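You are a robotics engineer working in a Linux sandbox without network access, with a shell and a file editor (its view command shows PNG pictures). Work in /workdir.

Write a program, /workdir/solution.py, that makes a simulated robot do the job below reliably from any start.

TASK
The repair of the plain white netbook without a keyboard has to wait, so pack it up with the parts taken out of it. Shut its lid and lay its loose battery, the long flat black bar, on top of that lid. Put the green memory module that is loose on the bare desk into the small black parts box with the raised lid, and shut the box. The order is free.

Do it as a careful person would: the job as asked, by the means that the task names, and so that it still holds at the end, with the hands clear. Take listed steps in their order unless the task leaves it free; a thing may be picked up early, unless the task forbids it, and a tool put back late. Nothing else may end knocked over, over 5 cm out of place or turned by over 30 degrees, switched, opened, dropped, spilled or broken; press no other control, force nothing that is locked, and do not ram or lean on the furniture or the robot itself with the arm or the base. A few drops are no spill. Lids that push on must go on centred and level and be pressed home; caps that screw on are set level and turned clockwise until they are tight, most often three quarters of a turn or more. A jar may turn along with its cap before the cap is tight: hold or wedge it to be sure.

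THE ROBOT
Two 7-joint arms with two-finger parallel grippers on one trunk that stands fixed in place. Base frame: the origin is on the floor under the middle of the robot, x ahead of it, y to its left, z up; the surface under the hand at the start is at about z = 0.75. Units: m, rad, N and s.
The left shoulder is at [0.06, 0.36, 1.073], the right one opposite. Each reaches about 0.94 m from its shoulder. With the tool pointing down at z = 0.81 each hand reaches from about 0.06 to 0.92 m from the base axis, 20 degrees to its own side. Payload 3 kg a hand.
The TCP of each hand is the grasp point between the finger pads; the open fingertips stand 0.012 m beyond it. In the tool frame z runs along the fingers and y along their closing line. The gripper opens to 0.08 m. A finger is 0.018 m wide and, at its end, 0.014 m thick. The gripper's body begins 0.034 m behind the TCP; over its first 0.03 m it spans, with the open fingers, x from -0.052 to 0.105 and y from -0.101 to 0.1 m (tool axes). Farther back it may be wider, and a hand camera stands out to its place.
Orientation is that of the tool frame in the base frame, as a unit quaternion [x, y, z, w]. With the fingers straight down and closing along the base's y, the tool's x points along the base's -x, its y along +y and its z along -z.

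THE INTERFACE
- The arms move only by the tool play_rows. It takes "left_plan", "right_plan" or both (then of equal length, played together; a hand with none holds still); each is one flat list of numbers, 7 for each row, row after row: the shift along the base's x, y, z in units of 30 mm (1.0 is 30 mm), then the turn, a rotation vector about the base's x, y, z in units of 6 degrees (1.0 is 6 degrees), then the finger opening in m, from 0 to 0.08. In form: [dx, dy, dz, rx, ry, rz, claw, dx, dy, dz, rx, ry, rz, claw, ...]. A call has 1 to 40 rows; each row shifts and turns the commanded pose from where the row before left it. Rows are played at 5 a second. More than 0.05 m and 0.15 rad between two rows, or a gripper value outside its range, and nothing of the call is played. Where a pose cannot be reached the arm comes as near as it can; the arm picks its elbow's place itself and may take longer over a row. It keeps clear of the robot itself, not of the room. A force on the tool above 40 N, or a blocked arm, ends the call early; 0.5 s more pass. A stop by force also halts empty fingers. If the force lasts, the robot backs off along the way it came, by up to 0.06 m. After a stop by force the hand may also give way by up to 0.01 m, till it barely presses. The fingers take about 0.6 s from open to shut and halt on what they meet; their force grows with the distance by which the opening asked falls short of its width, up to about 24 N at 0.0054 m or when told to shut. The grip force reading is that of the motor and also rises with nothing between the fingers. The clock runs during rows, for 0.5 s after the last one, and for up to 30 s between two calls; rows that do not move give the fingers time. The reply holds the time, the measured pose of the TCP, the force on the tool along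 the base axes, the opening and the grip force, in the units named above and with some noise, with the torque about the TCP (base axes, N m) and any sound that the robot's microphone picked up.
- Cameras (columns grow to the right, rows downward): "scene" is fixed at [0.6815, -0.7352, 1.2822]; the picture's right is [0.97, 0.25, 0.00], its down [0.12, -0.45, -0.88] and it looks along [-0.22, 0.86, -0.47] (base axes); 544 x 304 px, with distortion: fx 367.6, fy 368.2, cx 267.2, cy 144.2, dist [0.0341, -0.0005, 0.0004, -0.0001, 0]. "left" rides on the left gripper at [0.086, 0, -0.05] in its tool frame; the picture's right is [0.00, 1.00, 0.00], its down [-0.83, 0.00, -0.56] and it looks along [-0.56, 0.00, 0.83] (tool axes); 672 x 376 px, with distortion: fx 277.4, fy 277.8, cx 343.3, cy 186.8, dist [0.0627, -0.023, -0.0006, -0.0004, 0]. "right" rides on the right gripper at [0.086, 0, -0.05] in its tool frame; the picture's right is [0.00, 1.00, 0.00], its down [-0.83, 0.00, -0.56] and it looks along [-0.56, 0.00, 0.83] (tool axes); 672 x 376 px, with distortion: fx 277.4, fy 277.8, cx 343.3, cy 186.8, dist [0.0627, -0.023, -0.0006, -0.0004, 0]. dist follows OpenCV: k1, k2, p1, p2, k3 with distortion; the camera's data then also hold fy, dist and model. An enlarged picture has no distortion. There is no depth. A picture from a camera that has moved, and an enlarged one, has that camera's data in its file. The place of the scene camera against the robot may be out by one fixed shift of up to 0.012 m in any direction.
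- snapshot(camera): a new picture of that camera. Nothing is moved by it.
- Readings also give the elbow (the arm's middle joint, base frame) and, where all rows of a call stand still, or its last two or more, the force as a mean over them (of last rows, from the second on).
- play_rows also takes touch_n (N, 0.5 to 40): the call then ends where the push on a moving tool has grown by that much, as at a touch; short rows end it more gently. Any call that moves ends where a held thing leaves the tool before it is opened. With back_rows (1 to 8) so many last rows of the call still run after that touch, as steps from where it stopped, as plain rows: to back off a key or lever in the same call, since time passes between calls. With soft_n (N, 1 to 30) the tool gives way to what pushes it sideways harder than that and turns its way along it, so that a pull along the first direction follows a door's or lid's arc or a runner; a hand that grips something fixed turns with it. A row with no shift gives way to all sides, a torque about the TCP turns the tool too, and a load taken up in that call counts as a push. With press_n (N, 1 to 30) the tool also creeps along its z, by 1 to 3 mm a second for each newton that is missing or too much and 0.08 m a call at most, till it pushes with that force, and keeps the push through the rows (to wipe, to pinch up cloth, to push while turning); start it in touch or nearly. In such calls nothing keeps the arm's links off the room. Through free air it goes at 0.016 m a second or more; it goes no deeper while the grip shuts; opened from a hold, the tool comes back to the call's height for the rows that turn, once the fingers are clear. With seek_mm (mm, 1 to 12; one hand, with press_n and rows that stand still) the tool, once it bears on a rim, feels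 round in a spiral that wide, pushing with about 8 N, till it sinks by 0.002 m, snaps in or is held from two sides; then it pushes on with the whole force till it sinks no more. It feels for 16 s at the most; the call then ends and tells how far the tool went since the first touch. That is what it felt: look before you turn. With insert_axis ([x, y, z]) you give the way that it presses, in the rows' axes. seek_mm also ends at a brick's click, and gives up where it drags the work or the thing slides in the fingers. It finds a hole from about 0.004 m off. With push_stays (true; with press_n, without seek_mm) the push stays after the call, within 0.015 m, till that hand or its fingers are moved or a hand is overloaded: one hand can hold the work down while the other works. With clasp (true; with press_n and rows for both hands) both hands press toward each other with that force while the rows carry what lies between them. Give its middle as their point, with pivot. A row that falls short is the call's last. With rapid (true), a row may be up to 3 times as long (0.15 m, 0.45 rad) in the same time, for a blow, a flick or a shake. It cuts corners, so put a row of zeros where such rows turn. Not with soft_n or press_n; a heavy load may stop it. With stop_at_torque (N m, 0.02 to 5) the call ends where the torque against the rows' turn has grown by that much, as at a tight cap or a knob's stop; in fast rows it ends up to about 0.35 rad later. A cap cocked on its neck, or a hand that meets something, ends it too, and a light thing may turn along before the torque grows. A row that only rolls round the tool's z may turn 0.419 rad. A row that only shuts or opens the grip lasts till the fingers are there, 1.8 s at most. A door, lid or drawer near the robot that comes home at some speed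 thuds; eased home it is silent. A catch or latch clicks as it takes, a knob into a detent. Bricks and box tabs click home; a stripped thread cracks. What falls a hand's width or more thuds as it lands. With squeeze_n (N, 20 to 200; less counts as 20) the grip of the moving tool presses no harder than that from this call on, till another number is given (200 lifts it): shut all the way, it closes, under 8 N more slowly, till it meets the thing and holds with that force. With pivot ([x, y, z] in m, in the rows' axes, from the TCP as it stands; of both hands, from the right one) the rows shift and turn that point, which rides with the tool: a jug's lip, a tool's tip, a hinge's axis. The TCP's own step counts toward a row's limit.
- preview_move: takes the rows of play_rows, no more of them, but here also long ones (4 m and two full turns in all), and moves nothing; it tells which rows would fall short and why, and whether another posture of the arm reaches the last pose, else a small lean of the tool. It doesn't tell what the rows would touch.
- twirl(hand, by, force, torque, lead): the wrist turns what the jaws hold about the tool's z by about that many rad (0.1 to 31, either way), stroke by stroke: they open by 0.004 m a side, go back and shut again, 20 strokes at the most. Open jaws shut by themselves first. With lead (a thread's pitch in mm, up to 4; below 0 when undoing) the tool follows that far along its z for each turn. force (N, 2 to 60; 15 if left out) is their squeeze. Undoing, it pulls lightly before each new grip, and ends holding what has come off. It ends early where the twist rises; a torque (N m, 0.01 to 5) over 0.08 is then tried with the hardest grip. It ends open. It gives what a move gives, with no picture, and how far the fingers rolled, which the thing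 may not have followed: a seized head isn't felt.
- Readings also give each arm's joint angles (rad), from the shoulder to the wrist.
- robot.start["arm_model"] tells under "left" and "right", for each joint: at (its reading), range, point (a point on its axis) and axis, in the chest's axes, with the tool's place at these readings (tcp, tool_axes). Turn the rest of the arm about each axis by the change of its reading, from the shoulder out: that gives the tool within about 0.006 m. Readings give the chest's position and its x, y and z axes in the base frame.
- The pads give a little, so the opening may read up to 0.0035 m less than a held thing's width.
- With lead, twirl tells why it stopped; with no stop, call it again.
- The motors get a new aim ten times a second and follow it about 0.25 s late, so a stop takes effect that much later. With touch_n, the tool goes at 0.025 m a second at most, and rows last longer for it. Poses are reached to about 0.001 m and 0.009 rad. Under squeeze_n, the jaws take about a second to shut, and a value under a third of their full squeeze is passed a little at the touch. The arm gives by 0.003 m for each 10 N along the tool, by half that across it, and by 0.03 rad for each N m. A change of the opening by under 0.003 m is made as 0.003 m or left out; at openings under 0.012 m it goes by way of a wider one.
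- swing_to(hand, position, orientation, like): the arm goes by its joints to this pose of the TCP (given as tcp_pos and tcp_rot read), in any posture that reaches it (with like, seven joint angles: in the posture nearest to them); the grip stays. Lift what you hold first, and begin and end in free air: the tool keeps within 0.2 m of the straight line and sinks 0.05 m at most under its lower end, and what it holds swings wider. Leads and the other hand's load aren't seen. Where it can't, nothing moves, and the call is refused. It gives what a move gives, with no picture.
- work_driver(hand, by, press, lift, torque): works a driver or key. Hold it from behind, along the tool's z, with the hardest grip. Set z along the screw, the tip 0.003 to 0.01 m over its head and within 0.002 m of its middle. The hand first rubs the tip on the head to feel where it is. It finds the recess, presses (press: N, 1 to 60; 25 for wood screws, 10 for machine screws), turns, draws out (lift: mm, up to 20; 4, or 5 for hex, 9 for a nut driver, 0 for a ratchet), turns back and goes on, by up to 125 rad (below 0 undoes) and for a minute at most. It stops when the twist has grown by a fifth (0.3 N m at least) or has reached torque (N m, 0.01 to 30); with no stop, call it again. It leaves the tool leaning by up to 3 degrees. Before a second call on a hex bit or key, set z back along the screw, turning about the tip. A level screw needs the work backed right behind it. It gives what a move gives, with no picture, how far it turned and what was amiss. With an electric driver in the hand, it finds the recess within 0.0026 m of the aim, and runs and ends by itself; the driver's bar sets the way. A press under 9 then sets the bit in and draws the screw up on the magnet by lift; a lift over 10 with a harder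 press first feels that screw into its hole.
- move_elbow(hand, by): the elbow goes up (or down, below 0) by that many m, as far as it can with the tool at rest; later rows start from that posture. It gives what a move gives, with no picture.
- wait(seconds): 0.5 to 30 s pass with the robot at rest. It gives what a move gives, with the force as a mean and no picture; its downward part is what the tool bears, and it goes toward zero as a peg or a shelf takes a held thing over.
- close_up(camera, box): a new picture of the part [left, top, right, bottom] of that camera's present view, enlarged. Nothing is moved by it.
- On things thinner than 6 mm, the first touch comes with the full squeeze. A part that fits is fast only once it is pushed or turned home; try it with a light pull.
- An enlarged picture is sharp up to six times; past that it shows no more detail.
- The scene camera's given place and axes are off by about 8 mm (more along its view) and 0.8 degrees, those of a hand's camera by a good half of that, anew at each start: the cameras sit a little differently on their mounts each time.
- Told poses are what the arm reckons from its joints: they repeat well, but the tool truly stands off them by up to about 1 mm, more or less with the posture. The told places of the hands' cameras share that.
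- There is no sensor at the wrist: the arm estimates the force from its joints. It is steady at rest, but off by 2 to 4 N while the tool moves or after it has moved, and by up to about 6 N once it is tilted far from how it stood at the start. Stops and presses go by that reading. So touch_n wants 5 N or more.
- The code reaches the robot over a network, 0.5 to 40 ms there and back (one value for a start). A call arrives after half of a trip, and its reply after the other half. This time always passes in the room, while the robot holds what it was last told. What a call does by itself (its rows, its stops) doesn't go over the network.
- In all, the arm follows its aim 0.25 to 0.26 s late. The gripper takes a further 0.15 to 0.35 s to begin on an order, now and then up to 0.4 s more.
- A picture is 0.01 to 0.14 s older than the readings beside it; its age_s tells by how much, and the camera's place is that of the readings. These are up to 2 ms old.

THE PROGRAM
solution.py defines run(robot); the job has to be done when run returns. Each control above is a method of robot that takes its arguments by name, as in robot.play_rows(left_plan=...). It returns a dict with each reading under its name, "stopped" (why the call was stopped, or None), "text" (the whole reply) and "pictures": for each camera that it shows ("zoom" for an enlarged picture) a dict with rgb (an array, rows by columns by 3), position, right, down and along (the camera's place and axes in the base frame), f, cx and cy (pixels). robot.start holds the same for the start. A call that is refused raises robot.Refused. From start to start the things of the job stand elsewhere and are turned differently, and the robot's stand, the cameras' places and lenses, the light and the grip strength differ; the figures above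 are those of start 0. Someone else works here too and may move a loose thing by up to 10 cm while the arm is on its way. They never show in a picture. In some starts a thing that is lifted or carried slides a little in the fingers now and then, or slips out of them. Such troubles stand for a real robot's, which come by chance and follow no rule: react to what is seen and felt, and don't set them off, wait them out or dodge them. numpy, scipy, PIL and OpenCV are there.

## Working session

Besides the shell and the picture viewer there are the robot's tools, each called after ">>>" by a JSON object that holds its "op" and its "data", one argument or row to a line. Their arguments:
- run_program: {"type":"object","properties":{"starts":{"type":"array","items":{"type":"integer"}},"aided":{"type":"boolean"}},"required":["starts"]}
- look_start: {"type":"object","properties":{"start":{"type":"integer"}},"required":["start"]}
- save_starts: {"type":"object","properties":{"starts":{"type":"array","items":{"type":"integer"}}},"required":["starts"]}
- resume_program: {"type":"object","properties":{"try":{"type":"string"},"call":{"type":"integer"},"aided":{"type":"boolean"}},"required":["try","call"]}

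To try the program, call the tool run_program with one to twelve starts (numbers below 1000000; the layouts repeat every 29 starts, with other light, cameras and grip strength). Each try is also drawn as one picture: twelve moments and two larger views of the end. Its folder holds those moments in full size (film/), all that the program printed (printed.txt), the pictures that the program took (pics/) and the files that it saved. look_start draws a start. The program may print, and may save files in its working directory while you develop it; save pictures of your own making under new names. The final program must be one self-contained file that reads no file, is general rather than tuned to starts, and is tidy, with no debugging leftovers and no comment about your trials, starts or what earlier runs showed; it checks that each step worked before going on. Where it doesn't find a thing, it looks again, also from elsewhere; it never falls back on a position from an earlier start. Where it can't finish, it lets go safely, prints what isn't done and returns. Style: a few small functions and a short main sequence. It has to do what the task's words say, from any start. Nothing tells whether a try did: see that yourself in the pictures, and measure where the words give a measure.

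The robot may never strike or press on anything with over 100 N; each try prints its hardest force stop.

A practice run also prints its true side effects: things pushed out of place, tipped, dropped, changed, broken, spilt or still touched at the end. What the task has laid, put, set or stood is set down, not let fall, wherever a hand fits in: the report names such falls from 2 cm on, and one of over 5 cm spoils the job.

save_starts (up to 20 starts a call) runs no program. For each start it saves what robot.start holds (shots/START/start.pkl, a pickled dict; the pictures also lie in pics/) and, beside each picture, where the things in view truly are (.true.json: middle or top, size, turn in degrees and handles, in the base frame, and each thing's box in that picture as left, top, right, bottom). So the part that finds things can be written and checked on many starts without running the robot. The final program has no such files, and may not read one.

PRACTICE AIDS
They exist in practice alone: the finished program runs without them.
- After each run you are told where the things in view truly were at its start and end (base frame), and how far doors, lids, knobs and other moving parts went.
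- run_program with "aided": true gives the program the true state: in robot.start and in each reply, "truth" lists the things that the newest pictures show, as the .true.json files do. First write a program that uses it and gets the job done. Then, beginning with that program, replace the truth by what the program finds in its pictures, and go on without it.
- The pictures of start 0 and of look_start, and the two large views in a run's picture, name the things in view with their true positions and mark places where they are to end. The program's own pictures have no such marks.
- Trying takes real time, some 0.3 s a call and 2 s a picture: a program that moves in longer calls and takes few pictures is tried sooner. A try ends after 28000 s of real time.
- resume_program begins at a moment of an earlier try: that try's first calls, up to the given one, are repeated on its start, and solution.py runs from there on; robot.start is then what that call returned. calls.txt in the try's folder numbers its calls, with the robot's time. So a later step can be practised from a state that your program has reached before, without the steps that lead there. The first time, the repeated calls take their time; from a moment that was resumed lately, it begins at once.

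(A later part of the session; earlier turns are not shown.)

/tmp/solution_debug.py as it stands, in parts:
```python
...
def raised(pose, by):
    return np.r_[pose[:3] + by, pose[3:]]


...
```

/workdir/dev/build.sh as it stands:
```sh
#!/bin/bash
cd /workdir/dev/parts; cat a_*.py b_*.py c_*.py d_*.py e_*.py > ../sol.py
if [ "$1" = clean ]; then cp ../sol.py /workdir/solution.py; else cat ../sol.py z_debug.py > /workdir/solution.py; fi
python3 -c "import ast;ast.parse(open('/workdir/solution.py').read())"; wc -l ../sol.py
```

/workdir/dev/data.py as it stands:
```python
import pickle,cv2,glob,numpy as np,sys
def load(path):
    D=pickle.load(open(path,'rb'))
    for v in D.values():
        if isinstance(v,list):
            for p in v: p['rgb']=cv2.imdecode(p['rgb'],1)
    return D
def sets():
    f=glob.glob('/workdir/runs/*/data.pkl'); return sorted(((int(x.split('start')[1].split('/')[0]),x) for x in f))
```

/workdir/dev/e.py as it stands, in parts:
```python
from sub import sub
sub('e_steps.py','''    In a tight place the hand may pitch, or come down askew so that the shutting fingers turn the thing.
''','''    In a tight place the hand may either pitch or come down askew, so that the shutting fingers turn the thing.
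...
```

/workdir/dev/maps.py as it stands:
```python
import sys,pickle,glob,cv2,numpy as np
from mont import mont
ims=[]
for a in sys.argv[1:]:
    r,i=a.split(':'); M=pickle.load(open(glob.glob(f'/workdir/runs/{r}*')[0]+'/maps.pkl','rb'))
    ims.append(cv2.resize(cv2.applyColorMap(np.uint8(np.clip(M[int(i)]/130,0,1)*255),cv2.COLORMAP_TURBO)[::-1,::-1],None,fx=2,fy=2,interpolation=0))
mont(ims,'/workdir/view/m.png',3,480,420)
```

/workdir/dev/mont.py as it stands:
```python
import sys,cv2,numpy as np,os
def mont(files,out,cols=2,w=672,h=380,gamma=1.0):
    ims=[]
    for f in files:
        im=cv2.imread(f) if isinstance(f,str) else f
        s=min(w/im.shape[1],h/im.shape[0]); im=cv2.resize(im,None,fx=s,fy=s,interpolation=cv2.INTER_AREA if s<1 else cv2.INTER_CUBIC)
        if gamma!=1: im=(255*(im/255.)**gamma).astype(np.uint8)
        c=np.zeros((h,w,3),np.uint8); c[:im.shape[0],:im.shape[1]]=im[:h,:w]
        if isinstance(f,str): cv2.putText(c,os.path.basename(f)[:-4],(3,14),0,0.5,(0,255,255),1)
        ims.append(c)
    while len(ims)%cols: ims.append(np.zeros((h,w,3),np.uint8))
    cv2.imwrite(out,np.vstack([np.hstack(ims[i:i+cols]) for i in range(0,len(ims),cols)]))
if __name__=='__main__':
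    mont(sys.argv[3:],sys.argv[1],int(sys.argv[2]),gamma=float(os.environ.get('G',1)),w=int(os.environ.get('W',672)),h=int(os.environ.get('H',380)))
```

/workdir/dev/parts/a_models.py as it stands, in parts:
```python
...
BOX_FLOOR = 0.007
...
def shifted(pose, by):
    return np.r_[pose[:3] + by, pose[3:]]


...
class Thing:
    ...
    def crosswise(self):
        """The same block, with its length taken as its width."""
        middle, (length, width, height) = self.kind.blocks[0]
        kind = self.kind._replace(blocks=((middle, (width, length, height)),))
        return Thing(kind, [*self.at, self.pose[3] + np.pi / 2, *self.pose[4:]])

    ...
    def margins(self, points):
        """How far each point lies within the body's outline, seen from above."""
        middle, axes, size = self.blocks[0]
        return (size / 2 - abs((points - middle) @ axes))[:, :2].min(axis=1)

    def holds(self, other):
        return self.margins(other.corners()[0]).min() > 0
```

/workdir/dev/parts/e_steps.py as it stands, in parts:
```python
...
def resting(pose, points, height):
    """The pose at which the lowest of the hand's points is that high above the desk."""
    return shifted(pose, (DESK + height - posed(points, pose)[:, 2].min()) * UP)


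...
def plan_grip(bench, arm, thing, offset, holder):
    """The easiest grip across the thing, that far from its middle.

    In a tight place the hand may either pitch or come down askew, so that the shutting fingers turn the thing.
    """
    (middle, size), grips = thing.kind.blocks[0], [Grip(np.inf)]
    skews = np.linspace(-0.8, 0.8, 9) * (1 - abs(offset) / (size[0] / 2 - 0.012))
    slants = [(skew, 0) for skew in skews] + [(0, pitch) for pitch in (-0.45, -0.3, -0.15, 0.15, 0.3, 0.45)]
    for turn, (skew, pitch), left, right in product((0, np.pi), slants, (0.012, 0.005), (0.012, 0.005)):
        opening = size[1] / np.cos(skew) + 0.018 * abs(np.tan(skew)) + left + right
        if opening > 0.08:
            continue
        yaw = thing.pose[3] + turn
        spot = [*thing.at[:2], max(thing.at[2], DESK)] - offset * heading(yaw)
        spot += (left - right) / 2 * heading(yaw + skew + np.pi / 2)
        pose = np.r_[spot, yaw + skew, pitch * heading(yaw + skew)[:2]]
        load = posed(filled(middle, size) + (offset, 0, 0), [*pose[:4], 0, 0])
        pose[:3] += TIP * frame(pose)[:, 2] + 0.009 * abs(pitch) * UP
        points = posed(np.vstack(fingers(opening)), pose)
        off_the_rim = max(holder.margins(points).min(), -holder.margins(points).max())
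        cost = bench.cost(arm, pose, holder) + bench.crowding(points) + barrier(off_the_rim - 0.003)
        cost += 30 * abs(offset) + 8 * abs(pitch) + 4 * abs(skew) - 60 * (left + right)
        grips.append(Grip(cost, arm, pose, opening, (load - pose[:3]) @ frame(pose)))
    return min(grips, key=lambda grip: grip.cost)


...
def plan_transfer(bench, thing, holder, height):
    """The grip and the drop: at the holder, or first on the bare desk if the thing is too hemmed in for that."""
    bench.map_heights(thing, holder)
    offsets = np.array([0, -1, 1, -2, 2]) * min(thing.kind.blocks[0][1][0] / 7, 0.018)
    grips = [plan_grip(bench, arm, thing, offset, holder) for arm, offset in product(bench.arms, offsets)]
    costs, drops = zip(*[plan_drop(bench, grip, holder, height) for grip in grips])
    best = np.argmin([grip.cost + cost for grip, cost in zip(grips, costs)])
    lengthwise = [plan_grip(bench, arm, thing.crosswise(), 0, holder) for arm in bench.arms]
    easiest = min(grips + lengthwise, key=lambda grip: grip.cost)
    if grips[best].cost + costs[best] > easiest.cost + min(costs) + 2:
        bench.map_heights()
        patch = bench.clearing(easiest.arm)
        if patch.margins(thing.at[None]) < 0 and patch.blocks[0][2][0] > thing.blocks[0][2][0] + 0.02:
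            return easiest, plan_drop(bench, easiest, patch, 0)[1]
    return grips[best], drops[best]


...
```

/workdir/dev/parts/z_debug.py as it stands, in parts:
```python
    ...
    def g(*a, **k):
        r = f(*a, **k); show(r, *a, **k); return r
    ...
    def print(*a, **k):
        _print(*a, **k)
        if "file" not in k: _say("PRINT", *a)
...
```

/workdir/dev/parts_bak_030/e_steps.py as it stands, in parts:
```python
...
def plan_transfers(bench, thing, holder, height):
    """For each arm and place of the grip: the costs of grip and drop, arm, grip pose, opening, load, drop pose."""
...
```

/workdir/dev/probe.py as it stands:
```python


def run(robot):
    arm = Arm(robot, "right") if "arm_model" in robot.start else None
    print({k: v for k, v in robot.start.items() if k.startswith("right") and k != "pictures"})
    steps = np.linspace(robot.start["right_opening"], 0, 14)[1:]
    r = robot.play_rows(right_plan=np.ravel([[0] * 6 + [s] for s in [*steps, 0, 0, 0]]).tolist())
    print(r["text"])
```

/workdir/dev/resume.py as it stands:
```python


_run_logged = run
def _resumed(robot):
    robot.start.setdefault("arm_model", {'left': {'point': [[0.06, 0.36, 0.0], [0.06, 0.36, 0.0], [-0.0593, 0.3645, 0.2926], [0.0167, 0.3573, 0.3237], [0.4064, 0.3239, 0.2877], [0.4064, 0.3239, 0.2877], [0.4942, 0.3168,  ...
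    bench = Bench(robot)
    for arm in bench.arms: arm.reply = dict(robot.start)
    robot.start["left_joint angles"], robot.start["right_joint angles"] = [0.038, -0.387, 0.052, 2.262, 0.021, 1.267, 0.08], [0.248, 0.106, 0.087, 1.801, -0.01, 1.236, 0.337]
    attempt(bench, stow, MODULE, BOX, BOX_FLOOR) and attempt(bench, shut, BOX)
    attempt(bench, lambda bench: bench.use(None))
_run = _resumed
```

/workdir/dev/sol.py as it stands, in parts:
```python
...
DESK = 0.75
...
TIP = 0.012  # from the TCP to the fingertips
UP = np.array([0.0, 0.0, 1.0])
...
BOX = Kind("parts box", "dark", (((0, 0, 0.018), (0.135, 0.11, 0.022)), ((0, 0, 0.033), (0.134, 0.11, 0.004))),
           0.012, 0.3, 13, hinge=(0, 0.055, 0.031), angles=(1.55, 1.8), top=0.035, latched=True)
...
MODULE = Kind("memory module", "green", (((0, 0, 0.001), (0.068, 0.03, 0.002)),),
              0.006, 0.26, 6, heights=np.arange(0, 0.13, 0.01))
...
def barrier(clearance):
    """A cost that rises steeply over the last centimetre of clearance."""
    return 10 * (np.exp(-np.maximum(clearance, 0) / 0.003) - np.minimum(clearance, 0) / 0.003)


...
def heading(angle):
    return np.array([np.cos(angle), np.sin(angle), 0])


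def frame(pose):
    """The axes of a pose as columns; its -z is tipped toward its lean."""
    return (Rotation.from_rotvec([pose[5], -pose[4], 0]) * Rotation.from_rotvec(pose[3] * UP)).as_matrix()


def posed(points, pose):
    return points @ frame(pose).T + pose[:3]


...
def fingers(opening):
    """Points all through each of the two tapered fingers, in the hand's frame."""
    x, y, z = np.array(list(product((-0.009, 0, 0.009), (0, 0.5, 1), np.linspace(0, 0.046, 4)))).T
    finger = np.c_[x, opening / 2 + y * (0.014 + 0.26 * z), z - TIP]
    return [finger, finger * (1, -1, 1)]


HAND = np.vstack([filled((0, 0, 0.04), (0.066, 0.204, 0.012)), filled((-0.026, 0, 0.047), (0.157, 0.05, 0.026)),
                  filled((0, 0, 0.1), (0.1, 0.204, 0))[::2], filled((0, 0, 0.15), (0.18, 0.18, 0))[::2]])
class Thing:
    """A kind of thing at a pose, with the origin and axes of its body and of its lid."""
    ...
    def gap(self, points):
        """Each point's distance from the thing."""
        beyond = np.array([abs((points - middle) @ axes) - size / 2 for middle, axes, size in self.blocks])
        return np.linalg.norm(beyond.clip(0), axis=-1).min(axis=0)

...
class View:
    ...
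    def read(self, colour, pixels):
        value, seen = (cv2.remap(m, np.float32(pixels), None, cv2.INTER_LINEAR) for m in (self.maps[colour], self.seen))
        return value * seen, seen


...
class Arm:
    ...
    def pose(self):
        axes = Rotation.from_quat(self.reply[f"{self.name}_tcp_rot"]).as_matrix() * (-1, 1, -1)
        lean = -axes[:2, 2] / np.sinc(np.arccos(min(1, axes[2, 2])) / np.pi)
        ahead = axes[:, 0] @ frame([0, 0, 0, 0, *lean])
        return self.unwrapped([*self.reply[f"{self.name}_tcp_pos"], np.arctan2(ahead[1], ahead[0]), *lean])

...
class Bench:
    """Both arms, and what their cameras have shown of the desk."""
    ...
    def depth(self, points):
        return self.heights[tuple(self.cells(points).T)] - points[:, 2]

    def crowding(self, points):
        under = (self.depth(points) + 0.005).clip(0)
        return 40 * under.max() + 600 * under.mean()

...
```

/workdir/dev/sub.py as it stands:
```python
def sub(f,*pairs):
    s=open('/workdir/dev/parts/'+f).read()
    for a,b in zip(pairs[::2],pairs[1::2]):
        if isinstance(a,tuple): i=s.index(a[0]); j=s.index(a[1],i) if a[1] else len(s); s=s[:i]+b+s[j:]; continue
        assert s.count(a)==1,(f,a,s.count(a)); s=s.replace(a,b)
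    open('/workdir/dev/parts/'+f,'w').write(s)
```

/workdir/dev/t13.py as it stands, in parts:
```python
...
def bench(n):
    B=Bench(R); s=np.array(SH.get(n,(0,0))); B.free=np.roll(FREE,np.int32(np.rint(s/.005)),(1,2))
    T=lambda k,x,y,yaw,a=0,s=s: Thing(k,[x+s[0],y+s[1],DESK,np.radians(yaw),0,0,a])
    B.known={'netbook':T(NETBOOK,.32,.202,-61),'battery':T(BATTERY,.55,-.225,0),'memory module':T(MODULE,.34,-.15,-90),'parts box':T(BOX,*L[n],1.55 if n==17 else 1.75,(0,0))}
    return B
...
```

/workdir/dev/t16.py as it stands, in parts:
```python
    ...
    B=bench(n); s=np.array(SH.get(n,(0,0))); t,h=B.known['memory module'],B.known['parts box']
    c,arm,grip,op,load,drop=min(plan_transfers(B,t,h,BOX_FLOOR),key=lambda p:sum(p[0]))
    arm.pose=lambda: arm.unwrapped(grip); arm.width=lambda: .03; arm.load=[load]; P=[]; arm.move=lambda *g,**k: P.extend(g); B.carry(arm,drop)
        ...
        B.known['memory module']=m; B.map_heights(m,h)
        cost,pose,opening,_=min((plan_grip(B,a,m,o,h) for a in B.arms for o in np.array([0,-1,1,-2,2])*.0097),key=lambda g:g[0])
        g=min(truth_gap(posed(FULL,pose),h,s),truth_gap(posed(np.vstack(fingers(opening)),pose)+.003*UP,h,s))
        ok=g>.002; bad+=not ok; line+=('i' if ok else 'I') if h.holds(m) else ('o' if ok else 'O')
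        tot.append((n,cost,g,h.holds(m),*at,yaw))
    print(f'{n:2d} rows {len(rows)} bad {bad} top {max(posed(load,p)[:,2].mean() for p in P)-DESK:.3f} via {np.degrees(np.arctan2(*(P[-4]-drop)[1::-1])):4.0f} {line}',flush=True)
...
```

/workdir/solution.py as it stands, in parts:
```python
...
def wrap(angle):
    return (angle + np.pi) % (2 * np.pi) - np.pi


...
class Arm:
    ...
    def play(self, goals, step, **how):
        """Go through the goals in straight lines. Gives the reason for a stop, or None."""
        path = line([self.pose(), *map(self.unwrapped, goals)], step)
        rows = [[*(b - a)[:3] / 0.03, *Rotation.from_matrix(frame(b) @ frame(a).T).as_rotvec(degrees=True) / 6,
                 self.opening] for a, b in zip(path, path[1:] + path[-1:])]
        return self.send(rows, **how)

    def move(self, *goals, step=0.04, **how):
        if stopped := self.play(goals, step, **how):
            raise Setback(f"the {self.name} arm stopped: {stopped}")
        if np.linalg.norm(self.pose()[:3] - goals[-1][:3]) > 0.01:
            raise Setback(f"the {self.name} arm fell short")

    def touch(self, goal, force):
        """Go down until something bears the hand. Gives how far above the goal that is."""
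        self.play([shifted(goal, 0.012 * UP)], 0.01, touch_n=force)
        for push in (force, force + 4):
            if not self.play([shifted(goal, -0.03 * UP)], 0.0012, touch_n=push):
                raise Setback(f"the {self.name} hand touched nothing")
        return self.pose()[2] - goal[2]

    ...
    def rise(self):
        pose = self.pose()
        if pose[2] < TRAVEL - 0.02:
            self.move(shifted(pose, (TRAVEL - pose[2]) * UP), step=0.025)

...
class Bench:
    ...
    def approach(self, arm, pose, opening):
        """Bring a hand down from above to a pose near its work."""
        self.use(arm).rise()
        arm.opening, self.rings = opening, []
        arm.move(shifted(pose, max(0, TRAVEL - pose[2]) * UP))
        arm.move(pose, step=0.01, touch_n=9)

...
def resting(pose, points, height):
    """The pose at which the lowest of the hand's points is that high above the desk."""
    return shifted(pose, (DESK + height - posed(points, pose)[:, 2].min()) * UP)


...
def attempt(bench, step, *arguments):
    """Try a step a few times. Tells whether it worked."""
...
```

>>> {"op": "resume_program", "data": {
  "try": "031_start653",
  "call": 102
}}

```text
start 653: the program ran to its end; ended at 699 s after 128 calls; force stops 0; side effects: none; picture: runs/033_start653/film.png
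truly, at the start (base frame, m): plain netbook lid middle [0.448, 0.272, 0.843], turned to 134.3 degrees (shut 0.0, open 115.0); netbook battery middle [0.55, -0.225, 0.759], turned 0.0 degrees; plain netbook middle [0.32, 0.202, 0.761], turned -61.0 degrees; memory module middle [0.34, -0.15, 0.752], turned -90.0 degrees; parts box middle [0.763, -0.036, 0.765], turned 94.0 degrees; parts box lid middle [0.697, -0.041, 0.835], turned to 100.0 degrees (shut 0.0, open 105.0); volume dial middle [0.678, 0.322, 0.869], turned to 60.0 degrees (shut 0.0, open 240.0); mode switch middle [0.705, 0.329, 0.866], slid to 0.0 (shut 0.0, open 0.018); disc lid middle [0.689, 0.232, 0.865], turned to -0.0 degrees (shut 0.0, open 80.0); tuning dial middle [0.678, 0.142, 0.869], turned to 60.0 degrees (shut 0.0, open 240.0); carrying handle middle [0.754, 0.232, 0.85], turned to -0.0 degrees (shut 0.0, open 90.0); play button middle [0.706, 0.144, 0.863], slid to -0.0 (shut 0.0, open 0.002); cd radio middle [0.682, 0.232, 0.806], turned -90.0 degrees; stickered netbook lid middle [0.498, -0.032, 0.782], turned to -0.0 degrees (shut 0.0, open 115.0); cross bit middle [0.58, -0.265, 0.758], turned -90.0 degrees; stickered netbook top cover middle [0.493, -0.033, 0.765], turned -80.0 degrees
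truly, at the end (base frame, m): plain netbook lid middle [0.318, 0.2, 0.783], turned to -0.0 degrees (shut 0.0, open 115.0); netbook battery middle [0.317, 0.198, 0.797], turned -41.0 degrees; plain netbook middle [0.319, 0.2, 0.761], turned -62.0 degrees; memory module middle [0.764, -0.038, 0.759], turned 5.0 degrees; parts box middle [0.765, -0.044, 0.765], turned 93.0 degrees; parts box lid middle [0.766, -0.044, 0.783], turned to -0.0 degrees (shut 0.0, open 105.0); toothbrush middle [0.392, -0.533, 0.756], turned 21.0 degrees; dusting brush middle [0.368, -0.481, 0.756], turned 23.0 degrees; long flat screwdriver middle [0.434, -0.566, 0.763], turned 30.0 degrees; charging plug middle [0.586, -0.46, 0.756], turned 8.0 degrees; screw tin middle [0.393, -0.286, 0.764], turned -90.0 degrees; volume dial middle [0.678, 0.322, 0.869], turned to 60.0 degrees (shut 0.0, open 240.0); precision screwdriver middle [0.58, -0.334, 0.761], turned -90.0 degrees; voltage dial middle [0.723, -0.472, 0.842], turned to 0.0 degrees (shut 0.0, open 240.0); spare netbook keyboard middle [0.335, -0.78, 0.752], turned -86.0 degrees; power supply switch middle [0.721, -0.397, 0.837], turned to -12.0 degrees (shut -12.0, open 12.0)
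truly, parts that move: plain netbook lid turns from 0 (shut) to 115 (open) degrees: 134.3 at the start, -0 to 134.3 on the way, -0 at the end; parts box lid turns from 0 (shut) to 105 (open) degrees: 100 at the start, -0 to 100.1 on the way, -0 at the end; volume dial turns from 0 (shut) to 240 (open) degrees: 60 at the start, 60 to 60 on the way, 60 at the end; mode switch slides from 0 (shut) to 18 (open) mm: 0 at the start, 0 to 0 on the way, 0 at the end; disc lid turns from 0 (shut) to 80 (open) degrees: -0 at the start, -0 to -0 on the way, -0 at the end; tuning dial turns from 0 (shut) to 240 (open) degrees: 60 at the start, 60 to 60 on the way, 60 at the end; carrying handle turns from 0 (shut) to 90 (open) degrees: -0 at the start, -0 to -0 on the way, -0 at the end; play button slides from 0 (shut) to 2 (open) mm: -0 at the start, -0 to -0 on the way, -0 at the end
Setback: the memory module is not in its place yet
```

>>> {"op": "resume_program", "data": {
  "try": "031_start655",
  "call": 145
}}

```text
start 655: the program ran to its end; ended at 1390 s after 320 calls; force stops 1, the hardest at 40 N; side effects: none; picture: runs/034_start655/film.png
truly, at the start (base frame, m): plain netbook lid middle [0.448, 0.322, 0.843], turned to 134.3 degrees (shut 0.0, open 115.0); netbook battery middle [0.55, -0.175, 0.759], turned 0.0 degrees; plain netbook middle [0.32, 0.252, 0.761], turned -61.0 degrees; memory module middle [0.34, -0.1, 0.752], turned -90.0 degrees; parts box middle [0.784, 0.017, 0.765], turned 98.0 degrees; parts box lid middle [0.729, 0.009, 0.836], turned to 89.0 degrees (shut 0.0, open 105.0); volume dial middle [0.678, 0.372, 0.869], turned to 60.0 degrees (shut 0.0, open 240.0); disc lid middle [0.689, 0.282, 0.865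], turned to -0.0 degrees (shut 0.0, open 80.0); mode switch middle [0.705, 0.379, 0.866], slid to 0.0 (shut 0.0, open 0.018); tuning dial middle [0.678, 0.192, 0.869], turned to 60.0 degrees (shut 0.0, open 240.0); play button middle [0.706, 0.194, 0.863], slid to -0.0 (shut 0.0, open 0.002); carrying handle middle [0.754, 0.282, 0.85], turned to -0.0 degrees (shut 0.0, open 90.0); power supply switch middle [0.721, -0.347, 0.837], turned to -12.0 degrees (shut -12.0, open 12.0); cd radio middle [0.682, 0.282, 0.806], turned -90.0 degrees; plain netbook power button middle [0.428, 0.189, 0.776], slid to -0.0 (shut 0.0, open 0.001); wire loop middle [0.688, -0.108, 0.752], turned -90.0 degrees
truly, at the end (base frame, m): plain netbook lid middle [0.318, 0.249, 0.783], turned to -0.0 degrees (shut 0.0, open 115.0); netbook battery middle [0.316, 0.249, 0.797], turned 98.0 degrees; plain netbook middle [0.318, 0.249, 0.761], turned -62.0 degrees; memory module middle [0.687, 0.038, 0.752], turned 100.0 degrees; parts box middle [0.784, 0.017, 0.765], turned 98.0 degrees; parts box lid middle [0.729, 0.009, 0.836], turned to 89.0 degrees (shut 0.0, open 105.0); toothbrush middle [0.392, -0.483, 0.756], turned 21.0 degrees; long flat screwdriver middle [0.434, -0.516, 0.763], turned 30.0 degrees; dusting brush middle [0.368, -0.431, 0.756], turned 23.0 degrees; spare netbook keyboard middle [0.335, -0.73, 0.752], turned -86.0 degrees; charging plug middle [0.586, -0.41, 0.756], turned 8.0 degrees; carton flap middle [0.581, -0.793, 0.848], turned to -0.0 degrees (shut 0.0, open 120.0); plain netbook top cover middle [0.314, 0.246, 0.765], turned -62.0 degrees; voltage dial middle [0.723, -0.422, 0.842], turned to 0.0 degrees (shut 0.0, open 240.0); screw tin middle [0.393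, -0.236, 0.764], turned -90.0 degrees; charging lead middle [0.665, -0.531, 0.753]
truly, parts that move: plain netbook lid turns from 0 (shut) to 115 (open) degrees: 134.3 at the start, -0 to 134.3 on the way, -0 at the end; parts box lid turns from 0 (shut) to 105 (open) degrees: 89 at the start, 89 to 89 on the way, 89 at the end; volume dial turns from 0 (shut) to 240 (open) degrees: 60 at the start, 60 to 60 on the way, 60 at the end; disc lid turns from 0 (shut) to 80 (open) degrees: -0 at the start, -0 to -0 on the way, -0 at the end; mode switch slides from 0 (shut) to 18 (open) mm: 0 at the start, 0 to 0 on the way, 0 at the end; tuning dial turns from 0 (shut) to 240 (open) degrees: 60 at the start, 60 to 60 on the way, 60 at the end; play button slides from 0 (shut) to 2 (open) mm: -0 at the start, -0 to -0 on the way, -0 at the end; carrying handle turns from 0 (shut) to 90 (open) degrees: -0 at the start, -0 to -0 on the way, -0 at the end
Setback: a finger came down on something near the memory module
Setback: a finger came down on something near the memory module
Setback: a finger came down on something near the memory module
Setback: a finger came down on something near the memory module
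Setback: a finger came down on something near the memory module
Setback: a finger came down on something near the memory module
Setback: a finger came down on something near the memory module
Setback: a finger came down on something near the memory module
```

```bash
cd /workdir/runs; grep -E "find|chosen|clearing|PRINT|patch|0.068 " 033_start653/log.txt | cut -c1-190; echo; grep -v " view " 034_start655/log.txt | head -48 | cut -c1-190;  grep -E "chosen|stopped" 034_start655/log.txt | cut -c1-190
```

```text
  134 find parts box 6 views r 0.48 -> 185 [ 0.763 -0.036  0.75   1.648 -0.001 -0.002  1.733]
  154 find parts box 6 views r 0.13 -> 347 [ 0.762 -0.037  0.75   1.644 -0.005  0.004  1.748]
  155 find memory module 6 views r 0.48 -> 2 [ 0.384 -0.125  0.748  1.522  0.     0.    -0.   ]
  164 find memory module 3 views r 0.13 -> 60 [ 0.383 -0.122  0.743  1.552  0.    -0.001  0.   ]
  172 plan_grip left 0 0.068 2.28 [ 0.383 -0.122  0.762  3.123 -0.     0.   ] 0.078
  172 plan_grip right 0 0.068 2.28 [ 0.383 -0.122  0.762  6.265  0.    -0.   ] 0.078
  172 clearing left [ 0.32  -0.055  0.75 ] [0.13 0.13 0.  ]
  173    plan_drop patch 3.44 [ 0.317 -0.05   0.772 -2.362 -0.082  0.167] gap 0.038 margin 0.024 spare 0.276
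  173 chosen left cost 2.28 offset 0.000 opening 0.078 pitch 0.00 skew -1.57 to [ 0.317 -0.05   0.772 -2.362 -0.082  0.167]
  212 find parts box 6 views r 0.13 -> 355 [ 0.762 -0.037  0.75   1.637 -0.006  0.006  1.744]
  232 find memory module 6 views r 0.13 -> 117 [ 0.316 -0.047  0.743  2.373 -0.001  0.     0.   ]
  232 PRINT Setback: the memory module is not in its place yet
  234 find parts box 6 views r 0.13 -> 348 [ 0.762 -0.037  0.75   1.642 -0.006  0.005  1.747]
  236 find memory module 6 views r 0.13 -> 117 [ 0.315 -0.047  0.743  2.372 -0.001  0.    -0.   ]
  243 plan_grip left 0 0.068 0.35 [ 0.315 -0.047  0.762  3.943 -0.    -0.   ] 0.078
  243 plan_grip right 0 0.068 0.35 [ 0.315 -0.047  0.762  7.085  0.     0.   ] 0.078
  243 chosen right cost -0.20 offset 0.010 opening 0.054 pitch 0.00 skew 0.00 to [ 0.772 -0.033  0.772  3.213 -0.039  0.078]
  283 find parts box 6 views r 0.13 -> 363 [ 0.764 -0.045  0.75   1.634 -0.006  0.004  1.75 ]
  285 find memory module 6 views r 0.13 -> 117 [ 0.764 -0.036  0.765  0.095 -0.001 -0.     0.   ]
  287 find parts box 6 views r 0.13 -> 363 [ 0.764 -0.045  0.75   1.633 -0.006  0.005  1.749]

  174 find parts box 6 views r 0.48 -> 154 [ 0.784  0.018  0.749  1.727  0.005 -0.008  1.556]
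  194 find parts box 6 views r 0.13 -> 240 [ 0.781  0.016  0.749  1.718  0.004 -0.001  1.535]
  196 find memory module 6 views r 0.48 -> 37 [ 0.685  0.039  0.752  1.765 -0.001  0.    -0.   ]
  215 find memory module 6 views r 0.13 -> 74 [ 0.689  0.039  0.744  1.747 -0.001  0.    -0.   ]
  215 plan_grip left 0.0 0.03 184.25 [ 0.685  0.043  0.765  4.889  0.079 -0.443] 0.047
  215 plan_grip left -0.01 0.03 150.61 [ 0.683  0.053  0.765  1.747  0.079 -0.443] 0.047
  215 plan_grip left 0.01 0.03 147.09 [ 0.683  0.053  0.765  4.889  0.079 -0.443] 0.047
  215 plan_grip left -0.019 0.03 117.66 [ 0.682  0.062  0.765  1.747  0.079 -0.443] 0.047
  215 plan_grip left 0.019 0.03 116.37 [ 0.682  0.062  0.765  4.889  0.079 -0.443] 0.047
  215 plan_grip right 0.0 0.03 181.0 [ 0.685  0.043  0.765  1.747  0.079 -0.443] 0.047
  215 plan_grip right -0.01 0.03 145.88 [ 0.683  0.053  0.765  1.747  0.079 -0.443] 0.047
  215 plan_grip right 0.01 0.03 148.95 [ 0.683  0.053  0.765  4.889  0.079 -0.443] 0.047
  215 plan_grip right -0.019 0.03 114.82 [ 0.682  0.062  0.765  1.747  0.079 -0.443] 0.047
  215 plan_grip right 0.019 0.03 119.93 [ 0.682  0.062  0.765  4.889  0.079 -0.443] 0.047
  216    plan_drop parts box 4.85 [ 0.79   0.014  0.788 -3.015 -0.058 -0.359] gap 0.013 margin 0.015 spare 0.010
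  217    plan_drop parts box 5.52 [ 0.788  0.013  0.799 -3.021 -0.09  -0.399] gap 0.012 margin 0.015 spare 0.008
  218    plan_drop parts box 2.55 [ 0.796  0.012  0.793 -3.004 -0.007 -0.347] gap 0.016 margin 0.018 spare 0.012
  218    plan_drop parts box 9.44 [ 0.784  0.015  0.806 -3.026 -0.133 -0.398] gap 0.010 margin 0.013 spare 0.006
  219    plan_drop parts box 1.77 [ 0.801  0.011  0.799 -2.995  0.046 -0.302] gap 0.019 margin 0.021 spare 0.013
  220    plan_drop parts box 13.53 [ 0.793  0.019  0.79   3.283 -0.013  0.391] gap 0.009 margin 0.012 spare 0.004
  220    plan_drop parts box 27.05 [ 0.789  0.016  0.795  3.293 -0.066  0.399] gap 0.007 margin 0.010 spare 0.002
  221    plan_drop parts box 7.47 [0.797 0.022 0.798 3.274 0.031 0.399] gap 0.010 margin 0.014 spare 0.007
  222    plan_drop parts box 64.06 [ 0.786 -0.023  0.777 -1.425 -0.072  0.356] gap 0.004 margin 0.017 spare 0.012
  223    plan_drop parts box 4.42 [0.802 0.026 0.804 3.267 0.071 0.399] gap 0.011 margin 0.017 spare 0.009
  223 plan_grip left 0 0.068 33.03 [0.684 0.038 0.765 6.46  0.443 0.079] 0.078
  223 plan_grip right 0 0.068 33.03 [0.684 0.038 0.765 6.46  0.443 0.079] 0.078
  223 clearing right [ 0.5   -0.205  0.75 ] [0.143 0.143 0.   ]
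  223    plan_drop patch 0.66 [ 0.498 -0.204  0.772  2.359 -0.05   0.042] gap 0.049 margin 0.036 spare 0.324
  223 chosen right cost 33.03 offset -0.001 opening 0.078 pitch 0.45 skew -1.57 to [ 0.498 -0.204  0.772  2.359 -0.05   0.042]
  230 play right t 593.7 {'touch_n': 9} at [0.684 0.038 0.834 0.181 0.442 0.083] F [1.5, -1.4, 1.2] open 0.0798 None  
  231 play right t 596.5 {'touch_n': 6} at [0.683 0.038 0.785 0.181 0.44  0.082] F [1.2, -0.5, 3.3] open 0.0798 stopped in row 6 (right hand): the force on the tool changed by as muc  
  233 play right t 598.4 {'touch_n': 6} at [0.684 0.037 0.784 0.181 0.43  0.081] F [-0.1, -2.0, 5.1] open 0.0798 stopped in row 7 (right hand): the force on the tool changed by as muc  
  234 play right t 600.5 {'touch_n': 10} at [0.683 0.038 0.782 0.182 0.41  0.074] F [1.3, -0.5, 2.2] open 0.0798 stopped in row 8 (right hand): the force on the tool changed by as muc  
  234 PRINT Setback: a finger came down on something near the memory module
  253 find parts box 6 views r 0.13 -> 243 [0.781 0.016 0.749 1.719 0.004 0.003 1.531]
  272 find memory module 6 views r 0.13 -> 77 [ 0.689  0.038  0.743  1.749 -0.001  0.     0.   ]
  272 plan_grip left 0.0 0.03 188.59 [ 0.685  0.042  0.765  4.891  0.08  -0.443] 0.047
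  272 plan_grip left -0.01 0.03 154.32 [ 0.683  0.052  0.765  1.749  0.08  -0.443] 0.047
  273 plan_grip left 0.01 0.03 150.0 [ 0.683  0.052  0.765  4.891  0.08  -0.443] 0.047
  273 plan_grip left -0.019 0.03 121.74 [ 0.682  0.062  0.765  1.749  0.08  -0.443] 0.047
  273 plan_grip left 0.019 0.03 119.47 [ 0.682  0.062  0.765  4.891  0.08  -0.443] 0.047
  273 plan_grip right 0.0 0.03 185.75 [ 0.685  0.042  0.765  1.749  0.08  -0.443] 0.047
  273 plan_grip right -0.01 0.03 149.47 [ 0.683  0.052  0.765  1.749  0.08  -0.443] 0.047
  273 plan_grip right 0.01 0.03 151.79 [ 0.683  0.052  0.765  4.891  0.08  -0.443] 0.047
  273 plan_grip right -0.019 0.03 118.57 [ 0.682  0.062  0.765  1.749  0.08  -0.443] 0.047
  273 plan_grip right 0.019 0.03 122.74 [ 0.682  0.062  0.765  4.891  0.08  -0.443] 0.047
  274    plan_drop parts box 4.9 [ 0.789  0.014  0.788 -3.014 -0.059 -0.358] gap 0.013 margin 0.015 spare 0.010
  274    plan_drop parts box 5.54 [ 0.788  0.013  0.799 -3.024 -0.092 -0.4  ] gap 0.012 margin 0.015 spare 0.009
  223 chosen right cost 33.03 offset -0.001 opening 0.078 pitch 0.45 skew -1.57 to [ 0.498 -0.204  0.772  2.359 -0.05   0.042]
  231 play right t 596.5 {'touch_n': 6} at [0.683 0.038 0.785 0.181 0.44  0.082] F [1.2, -0.5, 3.3] open 0.0798 stopped in row 6 (right hand): the force on the tool changed by as muc  
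  233 play right t 598.4 {'touch_n': 6} at [0.684 0.037 0.784 0.181 0.43  0.081] F [-0.1, -2.0, 5.1] open 0.0798 stopped in row 7 (right hand): the force on the tool changed by as muc  
  234 play right t 600.5 {'touch_n': 10} at [0.683 0.038 0.782 0.182 0.41  0.074] F [1.3, -0.5, 2.2] open 0.0798 stopped in row 8 (right hand): the force on the tool changed by as muc  
  281 chosen right cost 42.79 offset -0.001 opening 0.078 pitch 0.45 skew -1.57 to [ 0.505 -0.202  0.774  0.788 -0.009  0.095]
  289 play right t 708.7 {'touch_n': 6} at [0.684 0.037 0.784 0.176 0.432 0.079] F [2.8, -2.9, 2.9] open 0.0798 stopped in row 7 (right hand): the force on the tool changed by as muc  
  290 play right t 710.2 {'touch_n': 6} at [0.683 0.037 0.783 0.178 0.422 0.076] F [2.1, -2.1, 2.3] open 0.0798 stopped in row 5 (right hand): the force on the tool changed by as muc  
  291 play right t 712.2 {'touch_n': 10} at [0.683 0.037 0.782 0.176 0.416 0.079] F [1.5, -1.7, 6.1] open 0.0798 stopped in row 8 (right hand): the force on the tool changed by as muc  
  335 chosen right cost 45.53 offset -0.001 opening 0.078 pitch 0.45 skew -1.57 to [ 0.505 -0.202  0.774  0.788 -0.009  0.095]
  341 play right t 819.9 {'touch_n': 6} at [0.684 0.038 0.785 0.176 0.432 0.079] F [2.3, -3.0, 1.8] open 0.0798 stopped in row 6 (right hand): the force on the tool changed by as muc  
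  342 play right t 821.5 {'touch_n': 6} at [0.684 0.038 0.783 0.178 0.424 0.074] F [2.7, -1.8, 2.8] open 0.0798 stopped in row 6 (right hand): the force on the tool changed by as muc  
  343 play right t 823.6 {'touch_n': 10} at [0.684 0.038 0.782 0.18  0.418 0.078] F [1.5, -1.4, 5.3] open 0.0798 stopped in row 8 (right hand): the force on the tool changed by as muc  
  384 chosen right cost 56.38 offset -0.001 opening 0.078 pitch 0.45 skew -1.57 to [ 0.506 -0.207  0.773 -0.776  0.023 -0.073]
  390 play right t 931.6 {'touch_n': 6} at [0.683 0.037 0.785 0.181 0.436 0.084] F [1.4, -0.5, 1.1] open 0.0798 stopped in row 7 (right hand): the force on the tool changed by as muc  
  390 play right t 933.1 {'touch_n': 6} at [0.683 0.037 0.784 0.183 0.428 0.082] F [1.2, -0.5, 2.8] open 0.0798 stopped in row 5 (right hand): the force on the tool changed by as muc  
  391 play right t 935.4 {'touch_n': 10} at [0.684 0.037 0.782 0.18  0.417 0.084] F [3.1, -1.0, 4.4] open 0.0798 stopped in row 9 (right hand): the force on the tool changed by as muc  
  431 chosen right cost 60.75 offset -0.001 opening 0.078 pitch 0.45 skew -1.57 to [ 0.506 -0.207  0.773 -0.776  0.023 -0.073]
  440 play right t 1042.9 {'touch_n': 6} at [0.683 0.037 0.786 0.177 0.441 0.08 ] F [2.0, -1.4, 2.0] open 0.0798 stopped in row 6 (right hand): the force on the tool changed by as muc  
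  441 play right t 1044.4 {'touch_n': 6} at [0.683 0.037 0.784 0.179 0.434 0.077] F [1.8, -1.1, 4.1] open 0.0798 stopped in row 5 (right hand): the force on the tool changed by as muc  
  442 play right t 1046.8 {'touch_n': 10} at [0.683 0.037 0.781 0.18  0.404 0.075] F [1.8, -1.4, 1.5] open 0.0798 stopped in row 9 (right hand): the force on the tool changed by as muc  
  496 chosen right cost 71.47 offset -0.001 opening 0.078 pitch 0.45 skew -1.57 to [ 0.506 -0.207  0.773 -0.776  0.023 -0.073]
  505 play right t 1155.0 {'touch_n': 6} at [0.684 0.037 0.784 0.176 0.424 0.076] F [1.7, -1.6, -0.3] open 0.0798 stopped in row 7 (right hand): the force on the tool changed by as muc  
  506 play right t 1156.4 {'touch_n': 6} at [0.684 0.037 0.783 0.18  0.42  0.076] F [1.8, -2.8, 1.0] open 0.0798 stopped in row 4 (right hand): the force on the tool changed by as muc  
  507 play right t 1158.3 {'touch_n': 10} at [0.683 0.038 0.782 0.18  0.414 0.078] F [0.8, -1.5, 3.1] open 0.0798 stopped in row 7 (right hand): the force on the tool changed by as muc  
  564 chosen right cost 79.04 offset -0.001 opening 0.078 pitch 0.45 skew -1.57 to [ 0.506 -0.207  0.773 -0.776  0.023 -0.073]
  574 play right t 1266.5 {'touch_n': 6} at [0.684 0.037 0.785 0.181 0.44  0.08 ] F [4.5, -1.1, 3.7] open 0.0798 stopped in row 6 (right hand): the force on the tool changed by as muc  
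  575 play right t 1268.0 {'touch_n': 6} at [0.683 0.036 0.784 0.179 0.432 0.081] F [3.7, -1.1, 2.8] open 0.0798 stopped in row 5 (right hand): the force on the tool changed by as muc  
  577 play right t 1270.2 {'touch_n': 10} at [0.683 0.037 0.783 0.174 0.422 0.083] F [2.2, -0.5, 5.2] open 0.0798 stopped in row 8 (right hand): the force on the tool changed by as muc  
  629 chosen right cost 84.38 offset -0.001 opening 0.078 pitch 0.45 skew -1.57 to [ 0.512 -0.198  0.774 -0.788  0.056  0.044]
  638 play right t 1379.1 {'touch_n': 6} at [0.684 0.037 0.785 0.181 0.44  0.08 ] F [1.1, -2.1, 2.7] open 0.0798 stopped in row 6 (right hand): the force on the tool changed by as muc  
  640 play right t 1380.9 {'touch_n': 6} at [0.684 0.037 0.784 0.185 0.428 0.078] F [1.7, -1.1, 3.0] open 0.0798 stopped in row 7 (right hand): the force on the tool changed by as muc  
  641 play right t 1383.2 {'touch_n': 10} at [0.684 0.037 0.782 0.184 0.408 0.076] F [1.8, -1.0, 2.0] open 0.0798 stopped in row 9 (right hand): the force on the tool changed by as muc  
```

```bash
cd /workdir/dev; cat > t20.py <<'EOF'
# offline: the stuck state of 655 with the run's own maps
from data import *
exec(open('sol.py').read()); np.set_printoptions(precision=3,suppress=True,linewidth=200)
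class R: start=pickle.load(open('/workdir/shots/0/start.pkl','rb'))
B=Bench(R); M=pickle.load(open('/workdir/runs/034_start655/maps.pkl','rb')); B.heights=M[0]/1000+DESK
h=Thing(BOX,[0.781,0.016,0.749,1.718,0.004,-0.001,1.535]); m=Thing(MODULE,[0.689,0.039,0.744,1.747,0,0,0])
arm=B.arms[1]
for off in (0,.006,.011):
  for pitch in (0,.1,.2,.3,.45):
    yaw=m.pose[3]-np.pi/2; pose=np.r_[m.at[:2]-off*heading(yaw)[:2],DESK,yaw,pitch*heading(yaw)[:2]]; pose[:3]+=TIP*frame(pose)[:,2]+.009*pitch*UP
    H=posed(HAND,pose); F=posed(np.vstack(fingers(.078)),pose); d=B.depth(H); g=h.gap(H)
    print(off,pitch,'crowd %.1f depth %.3f at'%(B.crowding(H),d.max()),HAND[d.argmax()],H[d.argmax()],'gap %.3f at'%g.min(),HAND[g.argmin()],'bar %.1f fing %.1f'%(barrier(g).sum(),B.crowding(F)))
EOF
python3 t20.py; python3 maps.py 034:0 033:0
```

```text
0 0 crowd 4.0 depth 0.074 at [0.02  0.102 0.034] [0.691 0.143 0.796] gap 0.000 at [ 0.033 -0.007  0.046] bar 272.1 fing 0.9
0 0.1 crowd 3.8 depth 0.070 at [0.033 0.102 0.034] [0.699 0.144 0.8  ] gap 0.000 at [ 0.033 -0.102  0.034] bar 330.9 fing 0.8
0 0.2 crowd 3.8 depth 0.067 at [0.033 0.102 0.034] [0.694 0.143 0.803] gap 0.000 at [ 0.039 -0.025  0.034] bar 154.7 fing 0.7
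0 0.3 crowd 3.9 depth 0.064 at [0.033 0.102 0.034] [0.689 0.143 0.806] gap 0.000 at [ 0.053 -0.025  0.047] bar 116.0 fing 0.6
0 0.45 crowd 4.1 depth 0.055 at [0.02  0.102 0.034] [0.669 0.139 0.804] gap 0.002 at [ 0.053 -0.025  0.034] bar 26.3 fing 0.5
0.006 0 crowd 3.9 depth 0.074 at [0.033 0.102 0.034] [0.698 0.144 0.796] gap 0.000 at [ 0.033 -0.102  0.034] bar 351.2 fing 0.9
0.006 0.1 crowd 3.8 depth 0.070 at [0.033 0.102 0.034] [0.693 0.143 0.8  ] gap 0.000 at [ 0.039 -0.025  0.034] bar 178.3 fing 0.8
0.006 0.2 crowd 3.6 depth 0.067 at [0.033 0.102 0.034] [0.688 0.142 0.803] gap 0.000 at [ 0.053 -0.025  0.06 ] bar 134.4 fing 0.7
0.006 0.3 crowd 3.5 depth 0.057 at [0.02  0.102 0.034] [0.67  0.139 0.802] gap 0.000 at [ 0.053 -0.025  0.034] bar 73.7 fing 0.6
0.006 0.45 crowd 4.2 depth 0.055 at [0.02  0.102 0.034] [0.663 0.138 0.804] gap 0.008 at [ 0.053 -0.025  0.034] bar 3.6 fing 0.5
0.011 0 crowd 3.9 depth 0.074 at [0.033 0.102 0.034] [0.693 0.143 0.796] gap 0.000 at [ 0.039 -0.025  0.034] bar 177.3 fing 0.9
0.011 0.1 crowd 3.6 depth 0.070 at [0.033 0.102 0.034] [0.688 0.142 0.8  ] gap 0.000 at [0.053 0.    0.06 ] bar 138.1 fing 0.8
0.011 0.2 crowd 3.3 depth 0.058 at [0.02  0.102 0.034] [0.67  0.139 0.801] gap 0.000 at [ 0.053 -0.025  0.034] bar 101.8 fing 0.7
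0.011 0.3 crowd 3.5 depth 0.057 at [0.02  0.102 0.034] [0.666 0.138 0.802] gap 0.003 at [ 0.053 -0.025  0.034] bar 17.9 fing 0.6
0.011 0.45 crowd 4.0 depth 0.049 at [0.033 0.102 0.034] [0.67  0.139 0.81 ] gap 0.013 at [ 0.053 -0.025  0.034] bar 0.7 fing 0.5
```

View /workdir/view/m.png

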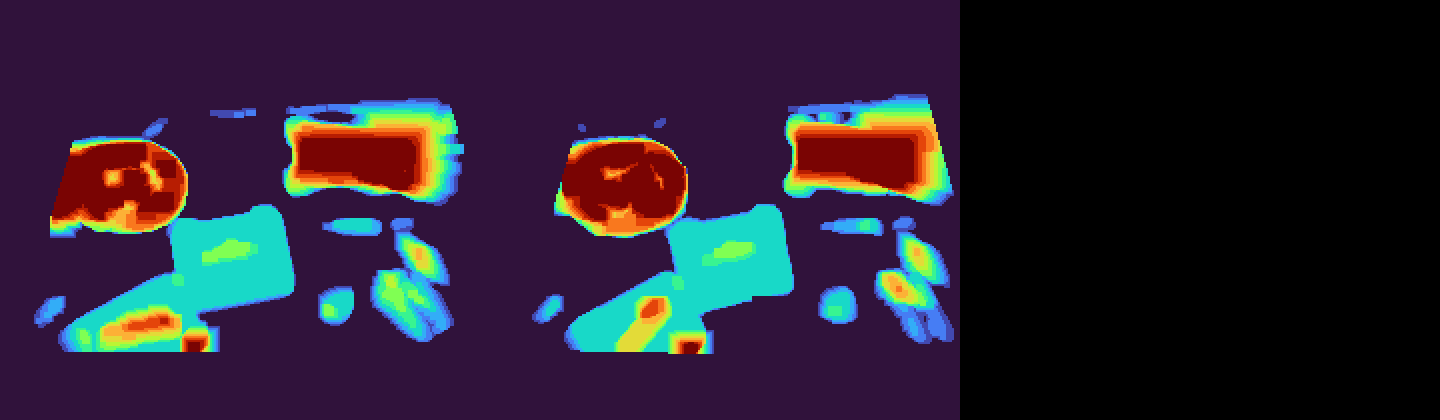

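```bash
cd /workdir/dev; python3 - <<'EOF'
from sub import sub
sub('e_steps.py',
 '''* (1 - abs(offset) / (size[0] / 2 - 0.012))''', '''* max(0, 1 - abs(offset) / (size[0] / 2 - 0.012))''',
 '''    lengthwise = [plan_grip(bench, arm, thing.crosswise(), 0, holder) for arm in bench.arms]
''', '''    lengthwise = [plan_grip(bench, arm, thing.crosswise(), offset, holder)
                  for arm, offset in product(bench.arms, offsets[:3])]
''')
s=open('t16.py').read()
s=s.replace("c,arm,grip,op,load,drop=min(plan_transfers(B,t,h,BOX_FLOOR),key=lambda p:sum(p[0]))","G,drop=plan_transfer(B,t,h,BOX_FLOOR); _,arm,grip,op,load=G; assert h.margins(drop[None,:3])>0")
s=s.replace("raised(","shifted(")
s=s.replace("""cost,pose,opening,_=min((plan_grip(B,a,m,o,h) for a in B.arms for o in np.array([0,-1,1,-2,2])*.0097),key=lambda g:g[0])""",
"""gs=[plan_grip(B,a,m,o,h) for a in B.arms for o in np.array([0,-1,1,-2,2])*.0097]; c0=min(g.cost for g in gs)
        cost,_,pose,opening,_=min(gs+[plan_grip(B,a,m.crosswise(),o,h) for a in B.arms for o in np.array([0,-1,1])*.0097],key=lambda g:g[0])""")
s=s.replace("tot.append((n,cost,g,h.holds(m),*at,yaw))","tot.append((n,cost,g,h.holds(m),*at,yaw,c0))")
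s=s.replace("line+=('i' if ok else 'I') if h.holds(m) else ('o' if ok else 'O')","line+=('i' if ok else 'I') if h.holds(m) else (('l' if cost<c0-2 else 'o') if ok else 'O')")
open('t16.py','w').write(s)
EOF
./build.sh; export OMP_NUM_THREADS=1 OPENBLAS_NUM_THREADS=1; (timeout 570 python3 t16.py 0 > mc0.txt 2>&1 & timeout 570 python3 t16.py 1 > mc1.txt 2>&1; wait); sort -n mc0.txt mc1.txt
```

```text
730 ../sol.py
 0 rows 25 bad 1 top 0.108 via -120 ooooOli_________
 1 rows 33 bad 0 top 0.075 via -120 ooooooooooo__o_________
 2 rows 28 bad 1 top 0.107 via  150 ooooolllI_________
 3 rows 25 bad 4 top 0.096 via -120 ooOOOO___________
 4 rows 24 bad 1 top 0.075 via -150 ollllI__________
 5 rows 23 bad 0 top 0.066 via -150 ooooo_________
 6 rows 29 bad 6 top 0.158 via -120 ooooooOOOIIIi________
 7 rows 24 bad 4 top 0.084 via  180 olOOOIiii_______
 8 rows 25 bad 5 top 0.089 via -150 ooOollIIII_______
 9 rows 22 bad 2 top 0.068 via -135 ooOoIii_______
10 rows 25 bad 3 top 0.069 via -120 ooloooOIIii_______
11 rows 24 bad 0 top 0.071 via -150 oololol_________
12 rows 23 bad 0 top 0.065 via -150 ooooo_o_________
13 rows 27 bad 5 top 0.113 via -120 ooolOOOlII_________
14 rows 28 bad 8 top 0.116 via  -90 oooOOOOOOIIi________
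15 rows 27 bad 6 top 0.126 via -105 oooOOOOIIii________
16 rows 24 bad 0 top 0.073 via -135 oooolo__________
17 rows 30 bad 6 top 0.162 via -150 oooloOOOOIiiI_______
18 rows 35 bad 2 top 0.078 via  165 oooOoooooolo_O__________
19 rows 25 bad 0 top 0.080 via -168 ollooll__________
20 rows 23 bad 6 top 0.098 via -150 ooOOIIII_______
21 rows 23 bad 1 top 0.072 via -150 oooooIii_______
22 rows 22 bad 3 top 0.074 via -150 oOOIiii_______
23 rows 28 bad 7 top 0.139 via  -90 oooOOOOOII_________
24 rows 25 bad 0 top 0.074 via -150 ooloool__________
25 rows 23 bad 2 top 0.078 via -167 ooOOo__________
26 rows 27 bad 0 top 0.068 via -169 ooooooo__iii_______
27 rows 30 bad 2 top 0.091 via  165 oooooolllIIi_______
28 rows 25 bad 4 top 0.086 via -135 ooOOOIl__________
```

```bash
cd /workdir/dev; python3 - <<'EOF'
s=open('resume.py').read()
i=s.index('    attempt(bench, stow')
open('probe.py','w').write(s[:i]+'''    arm = bench.arms[1]; arm.rise()
    def truth():
        r = robot.snapshot(camera="scene")
        t = r["truth"]; t = t if isinstance(t, list) else [dict(v, name=k) for k, v in t.items()]
        m = [x for x in t if "memory module" == x.get("name")][0]
        return m
    tips = np.vstack(fingers(0))
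    m = truth(); print(m)
    for along, yaw, lean, d, turn, force in ((0, 1.57, (0, 0), (-.05, 0), 0, 4), (0, 1.57, (0, 0), (0, -.04), .8, 4), (0, 1.57, (0, 0), (0, .04), -.8, 8),
                                   (.022, 1.57, (0, .4), (.0, -.04), 0, 4), (.022, 1.57, (.3, .3), (-.03, .03), 0, 4), (0, 1.57, (.4, 0), (.02, -.04), .6, 4)):
        at = np.array(m["middle"]); a = np.radians(m[[k for k in m if "turn" in k][0]])
        p = resting(np.r_[at + along * heading(a), yaw, lean], tips, 0.003)
        p[:2] -= (posed(tips, p)[np.argsort(posed(tips, p)[:, 2])[:3 if any(lean) else 18]].mean(axis=0) - at - along * heading(a))[:2]
        bench.approach(arm, shifted(p, 0.05 * UP), 0)
        over = arm.touch(p, 6)
        q = arm.pose() + (*d, 0, turn, 0, 0)
        r = arm.play([q], 0.003, press_n=force)
        f = arm.reply["right_force"]; z = arm.pose()
        arm.move(shifted(arm.pose(), 0.12 * UP), step=0.02)
        m = truth()
        print("over %.4f" % over, along, lean, d, turn, force, "->", np.array(m["middle"]) - at, "turn %.2f" % wrap(np.radians(m[[k for k in m if "turn" in k][0]]) - a), r, f, z - q)
_run = _resumed
''')
EOF
./build.sh; cat probe.py >> ../solution.py; head -c 600 /workdir/shots/0/pics/*scene.true.json
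```

```text
730 ../sol.py
{"time_s": 0.0, "things": [{"name": "plain netbook lid", "centre": [0.448, 0.272, 0.843], "handles": [[0.504, 0.303, 0.909]], "moves": "turns", "axis": [-0.48, 0.88, 0.0], "pivot": [0.395, 0.243, 0.782], "now": 134.3, "shut_open": [0.0, 115.0], "box": [243, 79, 306, 155]}, {"name": "netbook battery", "centre": [0.55, -0.225, 0.759], "size": [0.188, 0.046, 0.018], "yaw": 0.0, "tilt": 0, "foot_top_z": [0.75, 0.768], "box": [214, 241, 316, 280]}, {"name": "plain netbook", "centre": [0.32, 0.202, 0.761], "size": [0.266, 0.184, 0.022], "yaw": -61.0, "tilt": 0, "foot_top_z": [0.75, 0.772], "box": [1
```

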